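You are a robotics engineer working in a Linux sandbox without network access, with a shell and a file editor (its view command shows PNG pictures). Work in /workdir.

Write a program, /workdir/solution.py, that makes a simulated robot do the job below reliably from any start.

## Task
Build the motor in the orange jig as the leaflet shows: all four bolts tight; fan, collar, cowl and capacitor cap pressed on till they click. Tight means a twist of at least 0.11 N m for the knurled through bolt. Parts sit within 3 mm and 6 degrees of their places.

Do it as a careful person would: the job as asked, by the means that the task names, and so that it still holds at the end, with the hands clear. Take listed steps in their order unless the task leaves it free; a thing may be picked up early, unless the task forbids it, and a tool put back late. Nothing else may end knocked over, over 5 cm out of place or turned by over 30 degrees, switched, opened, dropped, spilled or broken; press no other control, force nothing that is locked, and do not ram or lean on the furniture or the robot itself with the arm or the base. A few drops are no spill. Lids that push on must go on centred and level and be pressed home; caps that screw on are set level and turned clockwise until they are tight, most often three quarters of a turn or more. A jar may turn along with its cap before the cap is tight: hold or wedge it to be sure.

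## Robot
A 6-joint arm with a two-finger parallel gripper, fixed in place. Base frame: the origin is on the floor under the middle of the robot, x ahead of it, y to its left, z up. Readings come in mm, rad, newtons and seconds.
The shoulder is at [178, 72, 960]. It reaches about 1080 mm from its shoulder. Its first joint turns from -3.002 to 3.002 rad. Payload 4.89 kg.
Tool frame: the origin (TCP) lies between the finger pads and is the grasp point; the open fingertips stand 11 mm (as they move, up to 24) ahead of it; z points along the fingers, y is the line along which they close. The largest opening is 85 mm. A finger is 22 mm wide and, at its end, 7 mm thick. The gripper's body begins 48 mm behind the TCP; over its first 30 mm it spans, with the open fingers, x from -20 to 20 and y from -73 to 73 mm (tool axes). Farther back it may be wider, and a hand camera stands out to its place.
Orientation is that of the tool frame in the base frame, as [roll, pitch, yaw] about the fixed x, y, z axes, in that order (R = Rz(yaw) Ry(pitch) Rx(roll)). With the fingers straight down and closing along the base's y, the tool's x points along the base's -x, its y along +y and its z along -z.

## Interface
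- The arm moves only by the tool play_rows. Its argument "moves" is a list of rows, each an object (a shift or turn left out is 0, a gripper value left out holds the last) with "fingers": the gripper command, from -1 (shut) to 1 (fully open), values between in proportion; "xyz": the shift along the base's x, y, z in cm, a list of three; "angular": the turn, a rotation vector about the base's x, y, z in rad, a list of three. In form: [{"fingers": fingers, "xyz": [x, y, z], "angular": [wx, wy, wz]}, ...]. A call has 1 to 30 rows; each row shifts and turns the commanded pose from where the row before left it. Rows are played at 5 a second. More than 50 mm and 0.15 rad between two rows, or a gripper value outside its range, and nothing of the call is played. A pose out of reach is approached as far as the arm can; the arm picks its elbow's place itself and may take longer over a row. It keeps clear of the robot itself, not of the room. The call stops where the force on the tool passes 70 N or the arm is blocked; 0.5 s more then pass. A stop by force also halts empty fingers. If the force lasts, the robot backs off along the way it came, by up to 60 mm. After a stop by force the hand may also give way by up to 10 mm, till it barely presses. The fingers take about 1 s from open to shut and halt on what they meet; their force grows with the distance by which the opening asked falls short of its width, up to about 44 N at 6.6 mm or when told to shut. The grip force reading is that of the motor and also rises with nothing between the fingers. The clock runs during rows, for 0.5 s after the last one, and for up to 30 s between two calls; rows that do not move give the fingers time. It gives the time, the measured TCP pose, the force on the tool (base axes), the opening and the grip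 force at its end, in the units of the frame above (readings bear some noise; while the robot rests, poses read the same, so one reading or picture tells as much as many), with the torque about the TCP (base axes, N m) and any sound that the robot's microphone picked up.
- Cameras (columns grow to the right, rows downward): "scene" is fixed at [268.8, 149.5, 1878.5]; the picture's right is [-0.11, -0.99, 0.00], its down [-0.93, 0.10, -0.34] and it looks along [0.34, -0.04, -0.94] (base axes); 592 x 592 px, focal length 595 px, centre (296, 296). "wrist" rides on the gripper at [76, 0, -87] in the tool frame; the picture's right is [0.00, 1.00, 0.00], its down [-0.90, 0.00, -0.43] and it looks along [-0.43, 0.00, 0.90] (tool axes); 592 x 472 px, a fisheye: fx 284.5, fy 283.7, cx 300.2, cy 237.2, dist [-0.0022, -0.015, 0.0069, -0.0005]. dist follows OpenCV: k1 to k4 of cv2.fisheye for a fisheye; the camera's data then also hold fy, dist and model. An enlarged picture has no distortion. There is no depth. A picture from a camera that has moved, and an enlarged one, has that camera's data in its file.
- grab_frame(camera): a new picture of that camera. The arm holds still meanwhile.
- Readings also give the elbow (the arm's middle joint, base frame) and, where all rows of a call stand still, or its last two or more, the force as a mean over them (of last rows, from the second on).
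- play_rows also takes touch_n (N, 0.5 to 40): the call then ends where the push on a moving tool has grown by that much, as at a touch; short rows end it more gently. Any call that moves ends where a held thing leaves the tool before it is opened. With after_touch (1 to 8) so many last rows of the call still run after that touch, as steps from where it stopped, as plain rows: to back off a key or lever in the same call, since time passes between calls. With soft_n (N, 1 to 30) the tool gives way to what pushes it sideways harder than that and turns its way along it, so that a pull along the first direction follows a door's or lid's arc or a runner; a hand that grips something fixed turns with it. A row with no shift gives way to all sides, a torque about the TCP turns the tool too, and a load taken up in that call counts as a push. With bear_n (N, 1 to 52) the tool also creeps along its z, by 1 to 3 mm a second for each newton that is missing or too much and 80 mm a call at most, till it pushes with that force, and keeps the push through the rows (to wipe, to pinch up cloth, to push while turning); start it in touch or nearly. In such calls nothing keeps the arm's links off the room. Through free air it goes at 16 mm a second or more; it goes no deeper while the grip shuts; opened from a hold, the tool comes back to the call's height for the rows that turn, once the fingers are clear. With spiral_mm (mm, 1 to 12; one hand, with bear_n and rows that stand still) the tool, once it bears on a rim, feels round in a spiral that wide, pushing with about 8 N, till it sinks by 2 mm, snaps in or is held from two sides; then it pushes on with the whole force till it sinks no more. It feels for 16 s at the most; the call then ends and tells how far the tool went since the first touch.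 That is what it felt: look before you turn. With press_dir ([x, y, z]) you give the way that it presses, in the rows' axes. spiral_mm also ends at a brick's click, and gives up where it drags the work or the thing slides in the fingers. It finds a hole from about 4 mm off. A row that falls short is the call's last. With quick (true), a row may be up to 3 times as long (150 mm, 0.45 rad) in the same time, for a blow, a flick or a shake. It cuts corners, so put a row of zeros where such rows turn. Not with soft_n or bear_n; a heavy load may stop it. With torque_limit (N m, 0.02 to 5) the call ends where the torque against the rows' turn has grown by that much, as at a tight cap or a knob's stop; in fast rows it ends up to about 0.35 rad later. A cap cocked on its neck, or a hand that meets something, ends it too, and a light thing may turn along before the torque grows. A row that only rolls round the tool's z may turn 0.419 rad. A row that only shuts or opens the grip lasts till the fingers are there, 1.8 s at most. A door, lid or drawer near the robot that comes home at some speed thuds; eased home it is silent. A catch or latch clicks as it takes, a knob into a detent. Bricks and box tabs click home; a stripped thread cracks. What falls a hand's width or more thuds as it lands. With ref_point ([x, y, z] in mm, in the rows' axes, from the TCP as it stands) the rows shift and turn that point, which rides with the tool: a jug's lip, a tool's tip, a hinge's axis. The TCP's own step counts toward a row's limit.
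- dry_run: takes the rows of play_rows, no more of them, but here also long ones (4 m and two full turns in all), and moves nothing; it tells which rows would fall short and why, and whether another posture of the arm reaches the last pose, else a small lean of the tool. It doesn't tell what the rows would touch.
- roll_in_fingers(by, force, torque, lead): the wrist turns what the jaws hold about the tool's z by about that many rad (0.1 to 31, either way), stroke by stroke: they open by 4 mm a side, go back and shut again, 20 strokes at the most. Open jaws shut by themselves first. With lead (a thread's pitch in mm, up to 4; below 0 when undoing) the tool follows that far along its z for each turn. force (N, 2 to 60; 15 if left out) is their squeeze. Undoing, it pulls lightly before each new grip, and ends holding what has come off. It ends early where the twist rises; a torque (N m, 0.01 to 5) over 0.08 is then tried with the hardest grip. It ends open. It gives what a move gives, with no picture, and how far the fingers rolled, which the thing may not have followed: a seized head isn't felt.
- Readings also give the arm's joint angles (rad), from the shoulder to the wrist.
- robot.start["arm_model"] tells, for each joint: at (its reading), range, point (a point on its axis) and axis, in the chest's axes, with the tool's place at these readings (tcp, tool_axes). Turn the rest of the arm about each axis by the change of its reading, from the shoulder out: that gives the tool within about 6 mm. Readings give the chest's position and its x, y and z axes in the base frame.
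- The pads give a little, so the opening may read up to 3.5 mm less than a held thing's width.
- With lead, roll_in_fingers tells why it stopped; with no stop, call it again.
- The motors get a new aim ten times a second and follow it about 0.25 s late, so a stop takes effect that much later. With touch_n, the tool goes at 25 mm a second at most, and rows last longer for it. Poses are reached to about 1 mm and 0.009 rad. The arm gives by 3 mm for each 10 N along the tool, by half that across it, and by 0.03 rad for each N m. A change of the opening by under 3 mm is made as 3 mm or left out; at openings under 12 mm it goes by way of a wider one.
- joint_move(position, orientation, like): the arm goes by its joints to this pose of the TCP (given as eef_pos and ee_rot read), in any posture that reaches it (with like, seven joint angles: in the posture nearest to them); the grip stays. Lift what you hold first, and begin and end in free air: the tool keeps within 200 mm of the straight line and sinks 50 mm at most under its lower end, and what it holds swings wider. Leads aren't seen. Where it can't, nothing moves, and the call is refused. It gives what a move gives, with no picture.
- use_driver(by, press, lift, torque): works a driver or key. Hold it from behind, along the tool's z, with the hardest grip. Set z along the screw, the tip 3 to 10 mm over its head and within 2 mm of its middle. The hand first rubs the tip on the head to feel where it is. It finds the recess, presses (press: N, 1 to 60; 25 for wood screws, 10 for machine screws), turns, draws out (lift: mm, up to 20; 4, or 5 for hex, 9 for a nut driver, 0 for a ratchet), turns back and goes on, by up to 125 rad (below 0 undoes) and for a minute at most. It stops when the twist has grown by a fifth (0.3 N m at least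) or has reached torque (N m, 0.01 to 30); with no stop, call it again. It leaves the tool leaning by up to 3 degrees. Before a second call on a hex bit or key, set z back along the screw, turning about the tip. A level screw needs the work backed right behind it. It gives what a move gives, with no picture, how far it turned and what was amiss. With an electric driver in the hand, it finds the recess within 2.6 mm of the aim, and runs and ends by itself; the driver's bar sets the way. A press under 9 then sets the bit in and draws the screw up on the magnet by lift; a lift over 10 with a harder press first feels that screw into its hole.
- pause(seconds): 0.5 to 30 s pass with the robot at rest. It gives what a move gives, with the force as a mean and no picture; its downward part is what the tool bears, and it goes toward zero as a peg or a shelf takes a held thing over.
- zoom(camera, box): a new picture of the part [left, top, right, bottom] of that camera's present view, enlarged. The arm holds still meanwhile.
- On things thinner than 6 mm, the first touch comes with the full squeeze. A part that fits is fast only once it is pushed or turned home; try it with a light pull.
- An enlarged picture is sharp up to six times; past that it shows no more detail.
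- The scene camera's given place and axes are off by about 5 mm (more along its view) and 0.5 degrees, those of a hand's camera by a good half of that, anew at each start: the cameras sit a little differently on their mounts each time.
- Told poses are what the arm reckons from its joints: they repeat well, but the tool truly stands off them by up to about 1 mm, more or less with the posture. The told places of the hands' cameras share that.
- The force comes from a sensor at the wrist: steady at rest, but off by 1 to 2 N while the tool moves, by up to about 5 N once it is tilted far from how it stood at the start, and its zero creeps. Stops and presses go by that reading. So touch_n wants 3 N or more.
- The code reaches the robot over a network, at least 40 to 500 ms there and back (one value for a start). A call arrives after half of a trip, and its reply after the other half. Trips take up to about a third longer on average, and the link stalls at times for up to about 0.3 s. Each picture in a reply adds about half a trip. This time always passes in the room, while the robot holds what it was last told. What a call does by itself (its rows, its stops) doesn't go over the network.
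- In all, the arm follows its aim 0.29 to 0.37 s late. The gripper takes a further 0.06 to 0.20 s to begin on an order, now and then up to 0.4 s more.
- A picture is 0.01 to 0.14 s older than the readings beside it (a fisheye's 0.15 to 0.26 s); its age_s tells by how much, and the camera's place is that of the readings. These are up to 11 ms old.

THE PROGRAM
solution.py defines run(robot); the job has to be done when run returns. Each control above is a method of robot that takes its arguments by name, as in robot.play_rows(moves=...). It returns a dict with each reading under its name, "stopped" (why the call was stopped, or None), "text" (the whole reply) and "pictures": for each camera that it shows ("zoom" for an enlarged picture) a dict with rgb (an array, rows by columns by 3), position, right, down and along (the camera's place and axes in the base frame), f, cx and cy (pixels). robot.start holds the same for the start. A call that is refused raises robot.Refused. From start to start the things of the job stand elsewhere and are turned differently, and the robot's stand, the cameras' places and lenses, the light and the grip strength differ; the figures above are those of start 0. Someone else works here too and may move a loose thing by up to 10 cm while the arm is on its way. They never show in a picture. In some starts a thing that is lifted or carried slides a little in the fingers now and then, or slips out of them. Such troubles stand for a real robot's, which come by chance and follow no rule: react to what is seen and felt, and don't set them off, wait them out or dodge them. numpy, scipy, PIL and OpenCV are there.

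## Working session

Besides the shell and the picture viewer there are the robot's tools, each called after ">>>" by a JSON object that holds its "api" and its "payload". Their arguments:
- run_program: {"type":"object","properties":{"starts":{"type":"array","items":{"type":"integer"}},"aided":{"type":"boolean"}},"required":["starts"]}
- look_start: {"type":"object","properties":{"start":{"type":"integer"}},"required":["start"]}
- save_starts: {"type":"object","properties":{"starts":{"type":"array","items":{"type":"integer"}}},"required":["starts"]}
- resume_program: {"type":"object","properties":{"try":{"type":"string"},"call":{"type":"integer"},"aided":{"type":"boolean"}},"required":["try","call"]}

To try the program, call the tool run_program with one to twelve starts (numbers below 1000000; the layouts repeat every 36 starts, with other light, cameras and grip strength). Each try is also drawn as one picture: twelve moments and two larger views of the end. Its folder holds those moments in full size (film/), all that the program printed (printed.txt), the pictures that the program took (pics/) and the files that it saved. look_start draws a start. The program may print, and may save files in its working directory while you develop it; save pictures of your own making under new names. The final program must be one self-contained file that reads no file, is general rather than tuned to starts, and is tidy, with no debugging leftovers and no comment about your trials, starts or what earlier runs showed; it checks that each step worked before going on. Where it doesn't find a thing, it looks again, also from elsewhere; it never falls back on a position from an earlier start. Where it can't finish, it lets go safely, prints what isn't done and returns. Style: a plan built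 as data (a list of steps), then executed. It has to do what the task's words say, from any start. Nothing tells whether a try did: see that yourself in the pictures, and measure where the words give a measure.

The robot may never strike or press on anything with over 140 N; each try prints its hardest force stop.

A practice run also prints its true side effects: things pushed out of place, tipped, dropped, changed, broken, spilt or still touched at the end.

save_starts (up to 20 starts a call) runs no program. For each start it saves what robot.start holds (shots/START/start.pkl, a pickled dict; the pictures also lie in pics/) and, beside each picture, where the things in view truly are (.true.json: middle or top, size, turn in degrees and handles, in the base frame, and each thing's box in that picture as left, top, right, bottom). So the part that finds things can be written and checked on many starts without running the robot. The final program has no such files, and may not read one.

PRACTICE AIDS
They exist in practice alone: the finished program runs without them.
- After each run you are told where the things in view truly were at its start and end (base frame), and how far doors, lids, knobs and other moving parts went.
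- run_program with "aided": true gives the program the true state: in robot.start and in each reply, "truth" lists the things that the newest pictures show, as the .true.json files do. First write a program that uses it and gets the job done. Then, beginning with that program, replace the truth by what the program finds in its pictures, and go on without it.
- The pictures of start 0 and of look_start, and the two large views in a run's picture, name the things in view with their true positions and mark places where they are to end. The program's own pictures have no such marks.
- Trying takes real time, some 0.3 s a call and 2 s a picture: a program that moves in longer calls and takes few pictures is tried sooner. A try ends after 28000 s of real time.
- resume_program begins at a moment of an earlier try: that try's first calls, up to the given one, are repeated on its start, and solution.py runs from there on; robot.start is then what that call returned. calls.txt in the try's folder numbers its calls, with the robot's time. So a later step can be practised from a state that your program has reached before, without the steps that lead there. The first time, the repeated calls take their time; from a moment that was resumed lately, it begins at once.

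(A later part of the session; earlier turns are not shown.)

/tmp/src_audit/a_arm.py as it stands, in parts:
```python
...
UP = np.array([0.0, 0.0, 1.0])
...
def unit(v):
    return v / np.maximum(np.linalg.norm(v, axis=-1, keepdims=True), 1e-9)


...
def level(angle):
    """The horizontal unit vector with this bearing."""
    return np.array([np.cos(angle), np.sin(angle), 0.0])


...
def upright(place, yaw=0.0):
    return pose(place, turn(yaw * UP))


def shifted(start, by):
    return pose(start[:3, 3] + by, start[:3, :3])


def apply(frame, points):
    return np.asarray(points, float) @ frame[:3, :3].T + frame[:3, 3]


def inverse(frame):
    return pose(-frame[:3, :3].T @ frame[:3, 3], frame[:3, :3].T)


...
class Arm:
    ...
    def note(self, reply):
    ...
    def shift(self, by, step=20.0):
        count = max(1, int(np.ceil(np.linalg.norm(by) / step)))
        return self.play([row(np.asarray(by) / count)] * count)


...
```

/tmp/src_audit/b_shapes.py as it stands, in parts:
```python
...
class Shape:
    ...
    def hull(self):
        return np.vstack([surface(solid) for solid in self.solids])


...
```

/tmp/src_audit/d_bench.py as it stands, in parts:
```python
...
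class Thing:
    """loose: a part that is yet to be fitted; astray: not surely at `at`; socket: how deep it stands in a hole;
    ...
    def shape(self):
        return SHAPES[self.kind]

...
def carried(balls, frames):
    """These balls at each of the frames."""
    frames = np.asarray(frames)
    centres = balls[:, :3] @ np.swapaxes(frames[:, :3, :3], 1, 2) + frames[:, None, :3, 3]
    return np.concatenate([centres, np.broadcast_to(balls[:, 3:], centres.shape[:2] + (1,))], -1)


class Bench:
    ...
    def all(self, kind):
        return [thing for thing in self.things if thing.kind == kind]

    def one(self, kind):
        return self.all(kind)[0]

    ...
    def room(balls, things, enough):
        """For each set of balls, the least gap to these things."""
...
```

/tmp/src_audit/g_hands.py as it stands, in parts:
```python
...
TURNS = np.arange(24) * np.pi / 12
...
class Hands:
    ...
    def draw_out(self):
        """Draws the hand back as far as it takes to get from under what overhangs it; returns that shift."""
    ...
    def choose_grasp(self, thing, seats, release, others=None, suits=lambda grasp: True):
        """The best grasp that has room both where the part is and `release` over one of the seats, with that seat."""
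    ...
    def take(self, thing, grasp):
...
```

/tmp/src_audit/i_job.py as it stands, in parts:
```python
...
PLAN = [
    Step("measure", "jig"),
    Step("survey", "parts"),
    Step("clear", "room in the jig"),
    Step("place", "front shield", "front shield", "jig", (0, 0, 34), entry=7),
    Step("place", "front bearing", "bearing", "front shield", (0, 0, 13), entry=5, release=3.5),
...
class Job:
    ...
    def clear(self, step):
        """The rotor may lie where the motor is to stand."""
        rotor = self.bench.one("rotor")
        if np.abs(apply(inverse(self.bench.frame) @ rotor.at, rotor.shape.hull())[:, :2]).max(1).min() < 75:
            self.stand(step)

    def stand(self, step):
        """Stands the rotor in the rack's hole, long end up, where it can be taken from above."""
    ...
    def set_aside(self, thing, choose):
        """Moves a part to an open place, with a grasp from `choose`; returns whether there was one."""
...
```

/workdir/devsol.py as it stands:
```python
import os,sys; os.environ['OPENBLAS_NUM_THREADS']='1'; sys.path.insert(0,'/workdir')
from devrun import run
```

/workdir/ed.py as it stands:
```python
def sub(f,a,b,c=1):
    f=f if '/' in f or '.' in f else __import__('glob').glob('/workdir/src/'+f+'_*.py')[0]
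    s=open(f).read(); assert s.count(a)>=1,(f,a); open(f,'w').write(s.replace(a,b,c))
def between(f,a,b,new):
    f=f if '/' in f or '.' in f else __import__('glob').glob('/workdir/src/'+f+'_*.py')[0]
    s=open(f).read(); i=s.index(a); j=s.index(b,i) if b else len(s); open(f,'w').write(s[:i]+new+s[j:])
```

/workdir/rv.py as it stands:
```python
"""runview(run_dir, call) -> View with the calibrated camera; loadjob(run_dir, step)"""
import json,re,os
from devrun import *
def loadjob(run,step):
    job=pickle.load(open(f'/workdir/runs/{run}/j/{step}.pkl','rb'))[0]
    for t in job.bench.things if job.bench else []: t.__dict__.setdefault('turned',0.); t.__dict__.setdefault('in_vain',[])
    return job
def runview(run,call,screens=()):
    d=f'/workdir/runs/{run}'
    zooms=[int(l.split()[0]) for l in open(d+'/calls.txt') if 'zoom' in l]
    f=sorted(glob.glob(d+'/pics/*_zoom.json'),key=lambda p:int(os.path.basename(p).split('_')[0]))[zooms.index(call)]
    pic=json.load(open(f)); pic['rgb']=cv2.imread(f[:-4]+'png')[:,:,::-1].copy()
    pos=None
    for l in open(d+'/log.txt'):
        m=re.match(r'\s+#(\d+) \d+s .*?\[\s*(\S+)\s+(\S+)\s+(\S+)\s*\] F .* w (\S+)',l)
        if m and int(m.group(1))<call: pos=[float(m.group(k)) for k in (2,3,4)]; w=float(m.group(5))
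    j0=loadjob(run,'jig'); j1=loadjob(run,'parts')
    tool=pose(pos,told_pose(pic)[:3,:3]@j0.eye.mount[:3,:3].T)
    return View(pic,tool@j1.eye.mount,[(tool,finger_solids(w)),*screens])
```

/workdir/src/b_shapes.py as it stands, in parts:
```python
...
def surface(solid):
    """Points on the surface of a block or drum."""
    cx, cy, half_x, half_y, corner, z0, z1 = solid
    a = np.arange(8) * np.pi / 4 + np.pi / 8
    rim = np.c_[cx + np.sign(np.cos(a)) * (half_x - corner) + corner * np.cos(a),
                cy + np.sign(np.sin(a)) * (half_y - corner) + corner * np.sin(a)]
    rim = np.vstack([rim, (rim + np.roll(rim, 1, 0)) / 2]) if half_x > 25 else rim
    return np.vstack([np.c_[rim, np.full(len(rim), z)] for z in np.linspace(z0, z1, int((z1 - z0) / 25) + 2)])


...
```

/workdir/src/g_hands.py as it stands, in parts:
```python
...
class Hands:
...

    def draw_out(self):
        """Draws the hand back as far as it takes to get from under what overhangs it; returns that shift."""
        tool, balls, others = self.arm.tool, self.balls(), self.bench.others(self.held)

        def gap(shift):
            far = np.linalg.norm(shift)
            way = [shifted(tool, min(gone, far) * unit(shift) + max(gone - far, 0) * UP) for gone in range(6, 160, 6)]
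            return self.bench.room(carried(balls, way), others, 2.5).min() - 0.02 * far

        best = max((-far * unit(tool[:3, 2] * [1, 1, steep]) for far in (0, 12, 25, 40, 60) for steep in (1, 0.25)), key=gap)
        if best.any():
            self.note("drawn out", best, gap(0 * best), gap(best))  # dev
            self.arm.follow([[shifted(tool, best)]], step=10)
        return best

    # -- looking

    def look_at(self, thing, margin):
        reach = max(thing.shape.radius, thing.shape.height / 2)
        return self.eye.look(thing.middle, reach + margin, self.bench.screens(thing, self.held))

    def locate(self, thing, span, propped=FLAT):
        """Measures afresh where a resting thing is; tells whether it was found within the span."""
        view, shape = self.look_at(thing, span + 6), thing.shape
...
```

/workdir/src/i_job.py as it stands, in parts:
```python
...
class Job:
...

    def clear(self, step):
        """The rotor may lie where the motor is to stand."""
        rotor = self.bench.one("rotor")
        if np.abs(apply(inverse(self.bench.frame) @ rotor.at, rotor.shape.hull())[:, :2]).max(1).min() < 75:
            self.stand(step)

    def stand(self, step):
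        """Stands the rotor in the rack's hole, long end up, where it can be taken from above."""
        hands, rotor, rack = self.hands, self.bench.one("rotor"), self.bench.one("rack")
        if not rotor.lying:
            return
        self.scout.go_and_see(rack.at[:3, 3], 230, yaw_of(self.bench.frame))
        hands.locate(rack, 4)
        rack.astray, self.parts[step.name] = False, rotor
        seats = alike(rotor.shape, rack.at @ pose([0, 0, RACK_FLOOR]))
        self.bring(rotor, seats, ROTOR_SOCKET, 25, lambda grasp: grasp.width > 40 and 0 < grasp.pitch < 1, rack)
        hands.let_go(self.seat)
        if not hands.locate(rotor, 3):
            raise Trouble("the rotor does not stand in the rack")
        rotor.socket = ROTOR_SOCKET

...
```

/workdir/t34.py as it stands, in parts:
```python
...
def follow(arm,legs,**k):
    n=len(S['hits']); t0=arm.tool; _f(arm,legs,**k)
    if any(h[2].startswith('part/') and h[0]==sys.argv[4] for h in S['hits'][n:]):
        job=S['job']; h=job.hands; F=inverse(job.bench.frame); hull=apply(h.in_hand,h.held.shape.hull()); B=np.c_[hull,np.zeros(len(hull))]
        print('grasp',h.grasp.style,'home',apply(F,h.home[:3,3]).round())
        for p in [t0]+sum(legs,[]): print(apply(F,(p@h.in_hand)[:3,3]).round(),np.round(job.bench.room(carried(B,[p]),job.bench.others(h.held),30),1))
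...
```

```bash
cd /workdir
python3 - <<'EOF'
from ed import *
sub('b','''    a = np.arange(8) * np.pi / 4 + np.pi / 8
''','''    count = 16 if corner > 16 else 8
    a = (np.arange(count) + 0.5) * 2 * np.pi / count
''')
sub('b','if half_x > 25 else rim','if half_x - corner > 20 else rim')
between('g','    def draw_out(self):','    # -- looking','''    def draw_out(self):
        """Draws the hand back, or else aside, as far as it takes to get from under what overhangs it; returns that shift."""
        tool, balls, others = self.arm.tool, self.balls(), self.bench.others(self.held)

        def gap(shift):
            far = np.linalg.norm(shift)
            way = [shifted(tool, min(gone, far) * unit(shift) + max(gone - far, 0) * UP) for gone in range(6, 160, 6)]
            return self.bench.room(carried(balls, way), others, 2.5).min() - 0.02 * far

        best = max((-far * unit(tool[:3, 2] * [1, 1, steep]) for far in (0, 12, 25, 40, 60) for steep in (1, 0.25)), key=gap)
        if gap(best) < 0.7:
            aside = max((far * (level(bearing) + 0.3 * UP) for far in (8, 16, 30, 50) for bearing in TURNS[::2]), key=gap)
            best = aside if gap(aside) > gap(best) + 0.7 else best
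        if best.any():
            self.note("drawn out", best, gap(0 * best), gap(best))  # dev
            self.arm.follow([[shifted(tool, best)]], step=10)
        return best

''')
between('i','    def clear(self, step):','    def stand(self, step):','''    def clear(self, step):
        """Moves the parts that lie where the motor is to stand, or that it would leave no room to take."""
        bench, rotor = self.bench, self.bench.one("rotor")
        if np.abs(apply(inverse(bench.frame) @ rotor.at, rotor.shape.hull())[:, :2]).max(1).min() < 75:
            self.stand(step)
        motor = {"jig": bench.one("jig")}
        for later in (later for later in PLAN if later.kind):
            fixed = [thing for thing in bench.things if not thing.loose or thing.socket] + list(motor.values())
            for thing in (thing for thing in bench.all(later.kind) if not thing.socket):
                nearer = shifted(thing.at, 4 * unit((bench.frame[:3, 3] - thing.middle) * [1, 1, 0]))
                if not self.hands.choose_grasp(thing, [nearer], 1.0, fixed)[0]:
                    self.set_aside(thing, self.make_room)
            if later.on:
                motor[later.name] = Thing(later.kind, motor[later.on].at @ upright(later.offset, later.yaw))

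''')
EOF
(timeout 570 python3 audit.py plain 0 1 > /tmp/a_plain.txt 2>&1; cat /tmp/a_plain.txt)
```

```text
[0, 1, 2, 3, 4, 5, 6, 7, 8, 9, 10, 11, 12, 13, 14, 15, 16, 17, 18, 19]
0 0 13s {}
1 0 11s {}
2 0 13s {}
3 0 13s {'drawn out': 1}
4 0 12s {'drawn out': 1}
5 0 13s {}
  hit 040_start150 6 ('room in the jig', 'straddle<straddle<take', 'hand/jig') -0.2
6 0 12s {}
7 0 14s {}
8 0 11s {}
9 0 12s {}
10 0 12s {}
  hit 039_start119 11 ('rotor upright in the rack', 'trim<straddle<straddle', 'reach') -1
  hit 039_start119 11 ('rotor upright in the rack', 'straddle<straddle<take', 'reach') -1
11 0 13s {}
12 0 13s {}
  hit 040_start157 13 ('room in the jig', 'trim<straddle<straddle', 'reach') -1
  hit 040_start157 13 ('room in the jig', 'straddle<straddle<take', 'reach') -1
13 0 12s {}
14 0 13s {}
  hit 038_start87 15 ('rotor upright in the rack', 'trim<straddle<straddle', 'reach') -1
  hit 038_start87 15 ('rotor upright in the rack', 'straddle<straddle<take', 'reach') -1
15 0 13s {'aside': 1}
  hit 039_start124 16 ('rotor upright in the rack', 'straddle<straddle<take', 'reach') -1
  hit 039_start124 16 ('rotor upright in the rack', 'set_opening<take<set_aside', 'reach') -1
16 0 19s {'aside': 1}
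  hit 038_start89 17 ('rotor upright in the rack', 'trim<straddle<straddle', 'reach') -1
  hit 038_start89 17 ('collar', 'straddle<straddle<take', 'reach') -1
  hit 038_start89 17 ('collar', 'set_opening<take<bring', 'reach') -1
17 0 12s {}
18 0 13s {'drawn out': 1}
19 0 19s {'drawn out': 2}
```

```bash
cd /workdir && (timeout 575 python3 audit.py move 0 2 > /tmp/a_move0.txt 2>&1 &) ; timeout 575 python3 audit.py move 2 4 > /tmp/a_move1.txt 2>&1; sleep 2; grep -h -v "'reach'" /tmp/a_move0.txt /tmp/a_move1.txt | grep -E "FAIL|hit"; grep -c "s {" /tmp/a_move0.txt /tmp/a_move1.txt
```

```text
  hit 040_start150 6 ('room in the jig', 'straddle<straddle<take', 'hand/jig') -0.2
  FAIL 039_start119 11 sleeve sleeve: there is no room to take the sleeve at [ 125. -152.   10.] lying False r 765
  FAIL 040_start157 13 stator stator: there is no room to take the stator at [144. 166.  37.] lying False r 930
  hit 040_start150 106 ('room in the jig', 'straddle<straddle<take', 'hand/jig') -0.2
  FAIL 038_start89 117 collar collar: there is no room to take the collar at [ 244. -363.    4.] lying False r 1080
  FAIL 038_start89 117 cowl cowl: there is no room to take the cowl at [259. 282.  29.] lying False r 1077
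  hit 040_start150 206 ('room in the jig', 'straddle<straddle<take', 'hand/jig') -0.2
  FAIL 038_start89 217 collar collar: there is no room to take the collar at [ 247. -279.    4.] lying False r 1059
  hit 040_start150 306 ('room in the jig', 'straddle<straddle<take', 'hand/jig') -0.2
  FAIL 039_start124 316 rotor upright in the rack  the rack: there is no room to take the rotor at [ 271. -299.   20.] lying True r 1087
/tmp/a_move0.txt:39
/tmp/a_move1.txt:40
```

```bash
cd /workdir && ls runs | wc -l && du -sh runs && df -h . | tail -1 && grep -H '^!!' runs/0{3[5-9],40}_start*/log.txt | grep -i bolt | cut -c1-150 | head -40; echo; grep -h "" runs/041_start*/printed.txt | grep -v "motor is built" | cut -c1-150
```

```text
131
8.5G	runs
/dev/vda        252G   11G   71G  13% /
runs/036_start5/log.txt:!! bolt 1: a part slipped out of the fingers
runs/036_start5/log.txt:!! bolt 1: a part slipped out of the fingers
runs/036_start5/log.txt:!! bolt 1: the bolt is not where it was
runs/036_start5/log.txt:!! bolt 1: the bolt is not on its seat
runs/036_start5/log.txt:!! bolt 2: a part slipped out of the fingers
runs/036_start5/log.txt:!! bolt 3: a part slipped out of the fingers
runs/036_start5/log.txt:!! bolt 3: a part slipped out of the fingers
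runs/036_start5/log.txt:!! bolt 4: a part slipped out of the fingers
runs/036_start5/log.txt:!! bolt 4: the bolt is not where it was
runs/036_start5/log.txt:!! bolt 4: the fingers missed the bolt
runs/036_start8/log.txt:!! bolt 1: a part slipped out of the fingers
runs/036_start8/log.txt:!! bolt 1: a part slipped out of the fingers
runs/036_start8/log.txt:!! bolt 1: the bolt is not where it was
runs/036_start8/log.txt:!! bolt 1: the bolt is not where it was
runs/036_start8/log.txt:!! bolt 1: the bolt is not on its seat
runs/036_start8/log.txt:!! bolt 2: a part slipped out of the fingers
runs/036_start8/log.txt:!! bolt 2: a part slipped out of the fingers
runs/036_start8/log.txt:!! bolt 3: a part slipped out of the fingers
runs/036_start8/log.txt:!! bolt 3: the bolt is not where it was
runs/036_start8/log.txt:!! bolt 4: a part slipped out of the fingers
runs/036_start8/log.txt:!! bolt 4: a part slipped out of the fingers
runs/036_start8/log.txt:!! bolt 4: the bolt is not where it was
runs/036_start8/log.txt:!! bolt 4: the bolt is not where it was
runs/036_start8/log.txt:!! bolt 4: the bolt does not sit right
runs/038_start74/log.txt:!! bolt 2: a part slipped out of the fingers
runs/038_start74/log.txt:!! bolt 2: the collar is not where it was
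runs/038_start74/log.txt:!! bolt 2: the bolt is not on its seat
runs/038_start84/log.txt:!! bolt 2: a part slipped out of the fingers
runs/038_start84/log.txt:!! bolt 2: the bolt does not sit right
runs/038_start87/log.txt:!! bolt 1: a part slipped out of the fingers
runs/039_start111/log.txt:!! bolt 4: a part slipped out of the fingers
runs/039_start111/log.txt:!! bolt 4: the bolt is not on its seat
runs/039_start127/log.txt:!! Not done: front shield, front bearing, stator, rotor upright in the rack, rotor, sleeve, rear bearing, washer, rear shiel
runs/040_start127/log.txt:!! Not done: rear shield, bolt 1, bolt 2, bolt 3, bolt 4, bolt 1 tight, bolt 3 tight, bolt 2 tight, bolt 4 tight, fan, colla

collar: a part slipped out of the fingers
rear shield: the rear shield is not where it was
rear shield: a part slipped out of the fingers
cowl: a part slipped out of the fingers
sleeve: the sleeve is not where it was
```

```bash
cd /workdir && (timeout 575 python3 audit.py drop 0 1 > /tmp/a_drop0.txt 2>&1 &) ; timeout 575 python3 audit.py drop 1 2 > /tmp/a_drop1.txt 2>&1; sleep 20; grep -h -v "'reach'" /tmp/a_drop0.txt /tmp/a_drop1.txt | grep -E "FAIL|hit" | grep -v "hand/table\|'lower" | cut -c1-170; grep -c "s {" /tmp/a_drop0.txt /tmp/a_drop1.txt
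```

```text
Still running in the background as job /tmp/bash_jobs.1000/5bd5d2527b47 (pid 9179).
```

```bash
sleep 20; cd /workdir; grep -h -v "'reach'" /tmp/a_drop0.txt /tmp/a_drop1.txt | grep -E "FAIL|hit" | grep -v "hand/table\|'lower" | cut -c1-170; grep -c "s {" /tmp/a_drop0.txt /tmp/a_drop1.txt
```

```text
  hit 040_start144 0 ('sleeve', 'set_opening<release<let_go', 'hand/stator') -18.9
  hit 040_start144 0 ('sleeve', 'let_go<put_on<place', 'hand/stator') -16.4
  hit 040_start144 0 ('bolt 2', 'set_opening<release<let_go', 'hand/rear shield') -5.2
  hit 040_start144 0 ('bolt 2', 'let_go<put_on<place', 'hand/rear shield') -5.3
  hit 040_start144 0 ('bolt 3', 'set_opening<release<let_go', 'hand/rear shield') -3.4
  hit 040_start144 0 ('bolt 3', 'let_go<put_on<place', 'hand/rear shield') -3.6
  hit 040_start144 0 ('bolt 4', 'set_opening<release<let_go', 'hand/rear shield') -3.6
  hit 040_start144 0 ('bolt 4', 'let_go<put_on<place', 'hand/rear shield') -3.6
  hit 039_start109 1 ('sleeve', 'set_opening<release<let_go', 'hand/stator') -18.0
  hit 039_start109 1 ('sleeve', 'let_go<put_on<place', 'hand/stator') -16.4
  hit 039_start109 1 ('bolt 1', 'set_opening<release<let_go', 'hand/rear shield') -2.4
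  hit 039_start109 1 ('bolt 1', 'let_go<put_on<place', 'hand/rear shield') -2.4
  hit 039_start109 1 ('bolt 2', 'set_opening<release<let_go', 'hand/rear shield') -3.5
  hit 039_start109 1 ('bolt 2', 'let_go<put_on<place', 'hand/rear shield') -2.4
  hit 039_start109 1 ('bolt 4', 'set_opening<release<let_go', 'hand/rear shield') -2.9
  hit 039_start109 1 ('bolt 4', 'let_go<put_on<place', 'hand/rear shield') -1.0
  FAIL 040_start146 2 bolt 4 bolt 4: there is no room to take the bolt at [ 126. -293.    5.] lying True r 774
  hit 040_start146 2 ('sleeve', 'set_opening<release<let_go', 'hand/stator') -15.3
  hit 040_start146 2 ('sleeve', 'let_go<put_on<place', 'hand/stator') -11.2
  hit 040_start146 2 ('bolt 1', 'set_opening<release<let_go', 'hand/rear shield') -2.4
  hit 040_start146 2 ('bolt 1', 'let_go<put_on<place', 'hand/rear shield') -2.4
  hit 040_start146 2 ('bolt 2', 'set_opening<release<let_go', 'hand/rear shield') -1.4
  hit 040_start146 2 ('bolt 3', 'set_opening<release<let_go', 'hand/rear shield') -7.9
  hit 040_start146 2 ('bolt 3', 'let_go<put_on<place', 'hand/rear shield') -8.1
  hit 040_start3 3 ('sleeve', 'set_opening<release<let_go', 'hand/stator') -15.3
  hit 040_start3 3 ('sleeve', 'let_go<put_on<place', 'hand/stator') -11.2
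  hit 040_start3 3 ('bolt 1', 'set_opening<release<let_go', 'hand/rear shield') -1.4
  hit 040_start3 3 ('bolt 2', 'set_opening<release<let_go', 'hand/rear shield') -1.4
  hit 040_start3 3 ('bolt 4', 'set_opening<release<let_go', 'hand/rear shield') -2.9
  hit 040_start3 3 ('bolt 4', 'let_go<put_on<place', 'hand/rear shield') -1.0
  hit 040_start148 4 ('sleeve', 'set_opening<release<let_go', 'hand/stator') -18.0
  hit 040_start148 4 ('sleeve', 'let_go<put_on<place', 'hand/stator') -16.4
  hit 040_start148 4 ('bolt 1', 'set_opening<release<let_go', 'hand/rear shield') -1.4
  hit 040_start148 4 ('bolt 2', 'set_opening<release<let_go', 'hand/rear shield') -4.7
  hit 040_start148 4 ('bolt 2', 'let_go<put_on<place', 'hand/rear shield') -4.8
  hit 040_start148 4 ('bolt 3', 'set_opening<release<let_go', 'hand/rear shield') -7.9
  hit 040_start148 4 ('bolt 3', 'let_go<put_on<place', 'hand/rear shield') -7.7
  hit 040_start148 4 ('bolt 4', 'set_opening<release<let_go', 'hand/rear shield') -3.9
  hit 040_start148 4 ('bolt 4', 'let_go<put_on<place', 'hand/rear shield') -3.6
  hit 039_start113 5 ('sleeve', 'set_opening<release<let_go', 'hand/stator') -18.0
  hit 039_start113 5 ('sleeve', 'let_go<put_on<place', 'hand/stator') -16.4
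  hit 039_start113 5 ('bolt 1', 'set_opening<release<let_go', 'hand/rear shield') -3.4
  hit 039_start113 5 ('bolt 1', 'let_go<put_on<place', 'hand/rear shield') -3.6
  hit 039_start113 5 ('bolt 2', 'set_opening<release<let_go', 'hand/rear shield') -7.9
  hit 039_start113 5 ('bolt 2', 'let_go<put_on<place', 'hand/rear shield') -8.0
  hit 039_start113 5 ('bolt 4', 'set_opening<release<let_go', 'hand/rear shield') -2.9
  hit 039_start113 5 ('bolt 4', 'let_go<put_on<place', 'hand/rear shield') -1.0
  hit 040_start150 6 ('room in the jig', 'straddle<straddle<take', 'hand/jig') -0.2
  hit 040_start150 6 ('sleeve', 'set_opening<release<let_go', 'hand/stator') -15.3
  hit 040_start150 6 ('sleeve', 'let_go<put_on<place', 'hand/stator') -11.2
  hit 040_start150 6 ('bolt 1', 'set_opening<release<let_go', 'hand/rear shield') -2.4
  hit 040_start150 6 ('bolt 1', 'let_go<put_on<place', 'hand/rear shield') -2.4
  hit 040_start150 6 ('bolt 2', 'set_opening<release<let_go', 'hand/rear shield') -1.4
  hit 040_start150 6 ('bolt 3', 'set_opening<release<let_go', 'hand/rear shield') -3.5
  hit 040_start150 6 ('bolt 3', 'let_go<put_on<place', 'hand/rear shield') -2.1
  hit 040_start150 6 ('bolt 4', 'set_opening<release<let_go', 'hand/rear shield') -2.9
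  hit 040_start150 6 ('bolt 4', 'let_go<put_on<place', 'hand/rear shield') -1.0
  hit 039_start115 7 ('sleeve', 'set_opening<release<let_go', 'hand/stator') -15.3
  hit 039_start115 7 ('sleeve', 'let_go<put_on<place', 'hand/stator') -11.2
  hit 039_start115 7 ('bolt 1', 'set_opening<release<let_go', 'hand/rear shield') -1.4
  hit 039_start115 7 ('bolt 2', 'set_opening<release<let_go', 'hand/rear shield') -2.4
  hit 039_start115 7 ('bolt 2', 'let_go<put_on<place', 'hand/rear shield') -2.4
  hit 039_start115 7 ('bolt 3', 'set_opening<release<let_go', 'hand/rear shield') -7.9
  hit 039_start115 7 ('bolt 3', 'let_go<put_on<place', 'hand/rear shield') -8.1
  hit 039_start115 7 ('bolt 4', 'set_opening<release<let_go', 'hand/rear shield') -3.9
  hit 039_start115 7 ('bolt 4', 'let_go<put_on<place', 'hand/rear shield') -3.6
  FAIL 040_start8 8 bolt 1 bolt 1: there is no room to take the bolt at [ 218. -261.    5.] lying True r 978
  hit 040_start8 8 ('sleeve', 'set_opening<release<let_go', 'hand/stator') -18.0
  hit 040_start8 8 ('sleeve', 'let_go<put_on<place', 'hand/stator') -16.4
  hit 040_start8 8 ('bolt 4', 'set_opening<release<let_go', 'hand/rear shield') -3.6
  hit 040_start8 8 ('bolt 4', 'let_go<put_on<place', 'hand/rear shield') -3.1
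  hit 040_start153 9 ('sleeve', 'set_opening<release<let_go', 'hand/stator') -18.0
  hit 040_start153 9 ('sleeve', 'let_go<put_on<place', 'hand/stator') -16.4
  hit 040_start153 9 ('bolt 1', 'set_opening<release<let_go', 'hand/rear shield') -3.4
  hit 040_start153 9 ('bolt 1', 'let_go<put_on<place', 'hand/rear shield') -3.6
  hit 040_start153 9 ('bolt 4', 'set_opening<release<let_go', 'hand/rear shield') -2.9
  hit 040_start153 9 ('bolt 4', 'let_go<put_on<place', 'hand/rear shield') -1.0
  FAIL 040_start10 10 collar collar: there is no room to take the collar at [  64. -138.    9.] lying True r 692
  hit 040_start10 10 ('sleeve', 'set_opening<release<let_go', 'hand/stator') -18.0
  hit 040_start10 10 ('sleeve', 'let_go<put_on<place', 'hand/stator') -16.4
  hit 040_start10 10 ('bolt 2', 'set_opening<release<let_go', 'hand/rear shield') -3.4
  hit 040_start10 10 ('bolt 2', 'let_go<put_on<place', 'hand/rear shield') -3.6
  FAIL 039_start119 11 bolt 3 bolt 3: there is no room to take the bolt at [  50. -192.    5.] lying True r 702
  hit 039_start119 11 ('sleeve', 'set_opening<release<let_go', 'hand/stator') -15.3
  hit 039_start119 11 ('sleeve', 'let_go<put_on<place', 'hand/stator') -11.2
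  hit 039_start119 11 ('bolt 1', 'straddle<straddle<take', 'hand/rear shield') -0.1
  hit 039_start119 11 ('bolt 1', 'set_opening<release<let_go', 'hand/rear shield') -3.4
  hit 039_start119 11 ('bolt 1', 'let_go<put_on<place', 'hand/rear shield') -3.6
  hit 039_start119 11 ('bolt 2', 'set_opening<release<let_go', 'hand/rear shield') -3.5
  hit 039_start119 11 ('bolt 2', 'let_go<put_on<place', 'hand/rear shield') -2.4
  hit 039_start119 11 ('bolt 4', 'set_opening<release<let_go', 'hand/rear shield') -7.9
  hit 039_start119 11 ('bolt 4', 'let_go<put_on<place', 'hand/rear shield') -8.1
  hit 040_start144 100 ('sleeve', 'set_opening<release<let_go', 'hand/stator') -18.9
  hit 040_start144 100 ('sleeve', 'let_go<put_on<place', 'hand/stator') -16.4
  hit 040_start144 100 ('bolt 1', 'set_opening<release<let_go', 'hand/rear shield') -4.7
  hit 040_start144 100 ('bolt 1', 'let_go<put_on<place', 'hand/rear shield') -4.8
  hit 040_start144 100 ('bolt 2', 'set_opening<release<let_go', 'hand/rear shield') -3.5
  hit 040_start144 100 ('bolt 2', 'let_go<put_on<place', 'hand/rear shield') -2.4
  hit 040_start144 100 ('bolt 3', 'set_opening<release<let_go', 'hand/rear shield') -3.4
  hit 040_start144 100 ('bolt 3', 'let_go<put_on<place', 'hand/rear shield') -3.6
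  hit 040_start144 100 ('bolt 4', 'set_opening<release<let_go', 'hand/rear shield') -2.9
  hit 040_start144 100 ('bolt 4', 'let_go<put_on<place', 'hand/rear shield') -1.0
  hit 039_start109 101 ('sleeve', 'set_opening<release<let_go', 'hand/stator') -15.3
  hit 039_start109 101 ('sleeve', 'let_go<put_on<place', 'hand/stator') -11.2
  hit 039_start109 101 ('bolt 1', 'set_opening<release<let_go', 'hand/rear shield') -2.4
  hit 039_start109 101 ('bolt 1', 'let_go<put_on<place', 'hand/rear shield') -2.4
  hit 039_start109 101 ('bolt 2', 'set_opening<release<let_go', 'hand/rear shield') -4.7
  hit 039_start109 101 ('bolt 2', 'let_go<put_on<place', 'hand/rear shield') -4.8
  hit 039_start109 101 ('bolt 4', 'set_opening<release<let_go', 'hand/rear shield') -2.9
  hit 039_start109 101 ('bolt 4', 'let_go<put_on<place', 'hand/rear shield') -1.0
  FAIL 040_start146 102 bolt 3 bolt 3: there is no room to take the bolt at [  63. -119.    5.] lying True r 690
  hit 040_start146 102 ('sleeve', 'set_opening<release<let_go', 'hand/stator') -18.0
  hit 040_start146 102 ('sleeve', 'let_go<put_on<place', 'hand/stator') -16.4
  hit 040_start146 102 ('bolt 2', 'set_opening<release<let_go', 'hand/rear shield') -2.4
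  hit 040_start146 102 ('bolt 2', 'let_go<put_on<place', 'hand/rear shield') -2.4
  hit 040_start146 102 ('bolt 4', 'set_opening<release<let_go', 'hand/rear shield') -7.9
  hit 040_start146 102 ('bolt 4', 'let_go<put_on<place', 'hand/rear shield') -7.7
  hit 040_start3 103 ('sleeve', 'set_opening<release<let_go', 'hand/stator') -18.0
  hit 040_start3 103 ('sleeve', 'let_go<put_on<place', 'hand/stator') -16.4
  hit 040_start3 103 ('bolt 1', 'set_opening<release<let_go', 'hand/rear shield') -2.4
  hit 040_start3 103 ('bolt 1', 'let_go<put_on<place', 'hand/rear shield') -2.4
  hit 040_start3 103 ('bolt 2', 'set_opening<release<let_go', 'hand/rear shield') -1.4
  hit 040_start3 103 ('bolt 3', 'set_opening<release<let_go', 'hand/rear shield') -1.5
  hit 040_start3 103 ('bolt 4', 'set_opening<release<let_go', 'hand/rear shield') -7.9
  hit 040_start3 103 ('bolt 4', 'let_go<put_on<place', 'hand/rear shield') -7.7
  FAIL 040_start148 104 bolt 2 bolt 2: there is no room to take the bolt at [  55. -263.    5.] lying True r 760
  FAIL 040_start148 104 bolt 3 bolt 3: there is no room to take the bolt at [ 119. -279.    5.] lying True r 826
  hit 040_start148 104 ('sleeve', 'set_opening<release<let_go', 'hand/stator') -15.3
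  hit 040_start148 104 ('sleeve', 'let_go<put_on<place', 'hand/stator') -11.2
  hit 040_start148 104 ('bolt 1', 'set_opening<release<let_go', 'hand/rear shield') -1.4
  hit 040_start148 104 ('bolt 4', 'set_opening<release<let_go', 'hand/rear shield') -2.9
  hit 040_start148 104 ('bolt 4', 'let_go<put_on<place', 'hand/rear shield') -1.0
  hit 039_start113 105 ('sleeve', 'set_opening<release<let_go', 'hand/stator') -17.0
  hit 039_start113 105 ('sleeve', 'let_go<put_on<place', 'hand/stator') -13.0
  hit 039_start113 105 ('bolt 1', 'set_opening<release<let_go', 'hand/rear shield') -2.4
  hit 039_start113 105 ('bolt 1', 'let_go<put_on<place', 'hand/rear shield') -2.4
  hit 039_start113 105 ('bolt 2', 'set_opening<release<let_go', 'hand/rear shield') -3.6
  hit 039_start113 105 ('bolt 2', 'let_go<put_on<place', 'hand/rear shield') -3.6
  hit 039_start113 105 ('bolt 4', 'set_opening<release<let_go', 'hand/rear shield') -3.6
  hit 039_start113 105 ('bolt 4', 'let_go<put_on<place', 'hand/rear shield') -3.1
  FAIL 040_start150 106 bolt 1 bolt 1: there is no room to take the bolt at [ 124. -217.    5.] lying True r 816
  hit 040_start150 106 ('room in the jig', 'straddle<straddle<take', 'hand/jig') -0.2
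  hit 040_start150 106 ('sleeve', 'set_opening<release<let_go', 'hand/stator') -15.3
  hit 040_start150 106 ('sleeve', 'let_go<put_on<place', 'hand/stator') -11.2
  hit 040_start150 106 ('bolt 2', 'set_opening<release<let_go', 'hand/rear shield') -3.6
  hit 040_start150 106 ('bolt 2', 'let_go<put_on<place', 'hand/rear shield') -3.6
  hit 040_start150 106 ('bolt 3', 'set_opening<release<let_go', 'hand/rear shield') -3.5
  hit 040_start150 106 ('bolt 3', 'let_go<put_on<place', 'hand/rear shield') -2.1
  hit 040_start150 106 ('bolt 4', 'set_opening<release<let_go', 'hand/rear shield') -3.9
  hit 040_start150 106 ('bolt 4', 'let_go<put_on<place', 'hand/rear shield') -3.6
  FAIL 039_start115 107 bolt 2 bolt 2: there is no room to take the bolt at [ 142. -271.    5.] lying True r 834
  hit 039_start115 107 ('sleeve', 'set_opening<release<let_go', 'hand/stator') -15.3
  hit 039_start115 107 ('sleeve', 'let_go<put_on<place', 'hand/stator') -11.2
  hit 039_start115 107 ('bolt 1', 'set_opening<release<let_go', 'hand/rear shield') -1.4
  hit 039_start115 107 ('bolt 4', 'set_opening<release<let_go', 'hand/rear shield') -2.8
  hit 039_start115 107 ('bolt 4', 'let_go<put_on<place', 'hand/rear shield') -0.1
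  hit 040_start8 108 ('sleeve', 'set_opening<release<let_go', 'hand/stator') -15.3
  hit 040_start8 108 ('sleeve', 'let_go<put_on<place', 'hand/stator') -11.2
  hit 040_start8 108 ('bolt 1', 'set_opening<release<let_go', 'hand/rear shield') -7.9
  hit 040_start8 108 ('bolt 1', 'let_go<put_on<place', 'hand/rear shield') -8.0
  hit 040_start8 108 ('bolt 2', 'set_opening<release<let_go', 'hand/rear shield') -1.4
  hit 040_start8 108 ('bolt 4', 'set_opening<release<let_go', 'hand/rear shield') -2.9
  hit 040_start8 108 ('bolt 4', 'let_go<put_on<place', 'hand/rear shield') -1.0
  hit 040_start153 109 ('sleeve', 'set_opening<release<let_go', 'hand/stator') -18.0
  hit 040_start153 109 ('sleeve', 'let_go<put_on<place', 'hand/stator') -16.4
  hit 040_start153 109 ('bolt 1', 'set_opening<release<let_go', 'hand/rear shield') -1.4
  hit 040_start153 109 ('bolt 2', 'set_opening<release<let_go', 'hand/rear shield') -3.5
  hit 040_start153 109 ('bolt 2', 'let_go<put_on<place', 'hand/rear shield') -2.4
  hit 040_start153 109 ('bolt 4', 'set_opening<release<let_go', 'hand/rear shield') -3.9
  hit 040_start153 109 ('bolt 4', 'let_go<put_on<place', 'hand/rear shield') -3.6
  FAIL 040_start10 110 bolt 2 bolt 2: there is no room to take the bolt at [  39. -182.    5.] lying True r 670
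  hit 040_start10 110 ('sleeve', 'set_opening<release<let_go', 'hand/stator') -18.0
  hit 040_start10 110 ('sleeve', 'let_go<put_on<place', 'hand/stator') -16.1
  hit 040_start10 110 ('bolt 1', 'set_opening<release<let_go', 'hand/rear shield') -3.4
  hit 040_start10 110 ('bolt 1', 'let_go<put_on<place', 'hand/rear shield') -3.6
  hit 040_start10 110 ('bolt 3', 'travel<lower<lower', 'part/capacitor') -7.1
/tmp/a_drop0.txt:12
/tmp/a_drop1.txt:11
```

```bash
cd /workdir && cat > faults.json <<'EOF'
{"180": {"drop": {"bolt 1":[0.3], "bolt 2":[0.5], "bolt 3":[0.7], "bolt 4":[-0.9]}, "until": "bolt 4"},
"182": {"drop": {"bolt 1":[0.2], "bolt 2":[0.8], "bolt 3":[0.4], "bolt 4":[0.6]}, "until": "bolt 4"},
"185": {"drop": {"bolt 1":[0.6], "bolt 2":[0.35], "bolt 3":[0.25], "bolt 4":[0.5]}, "until": "bolt 4"},
"184": {"skip": ["bolt"], "drop": {"rotor upright in the rack":[0.5], "rotor":[0.5], "sleeve":[0.7], "washer":[0.6], "rear bearing":[0.7]}},
"187": {"skip": ["bolt"], "drop": {"front shield":[0.7], "front bearing":[0.8], "stator":[0.5], "rear shield":[0.6]}},
"189": {"skip": ["bolt"], "drop": {"fan":[0.7], "collar":[0.7], "cowl":[0.7], "capacitor":[0.7], "capacitor cap":[0.7]}},
"191": {"skip": ["bolt"], "drop": {"rotor":[0.7], "sleeve":[0.5], "capacitor":[0.5], "fan":[0.5]}}}
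EOF
cp devsol.py solution.py; pkill -f audit.py; free -m | head -2
```

```text
               total        used        free      shared  buff/cache   available
Mem:            3984         406        3540          13         314        3578
```

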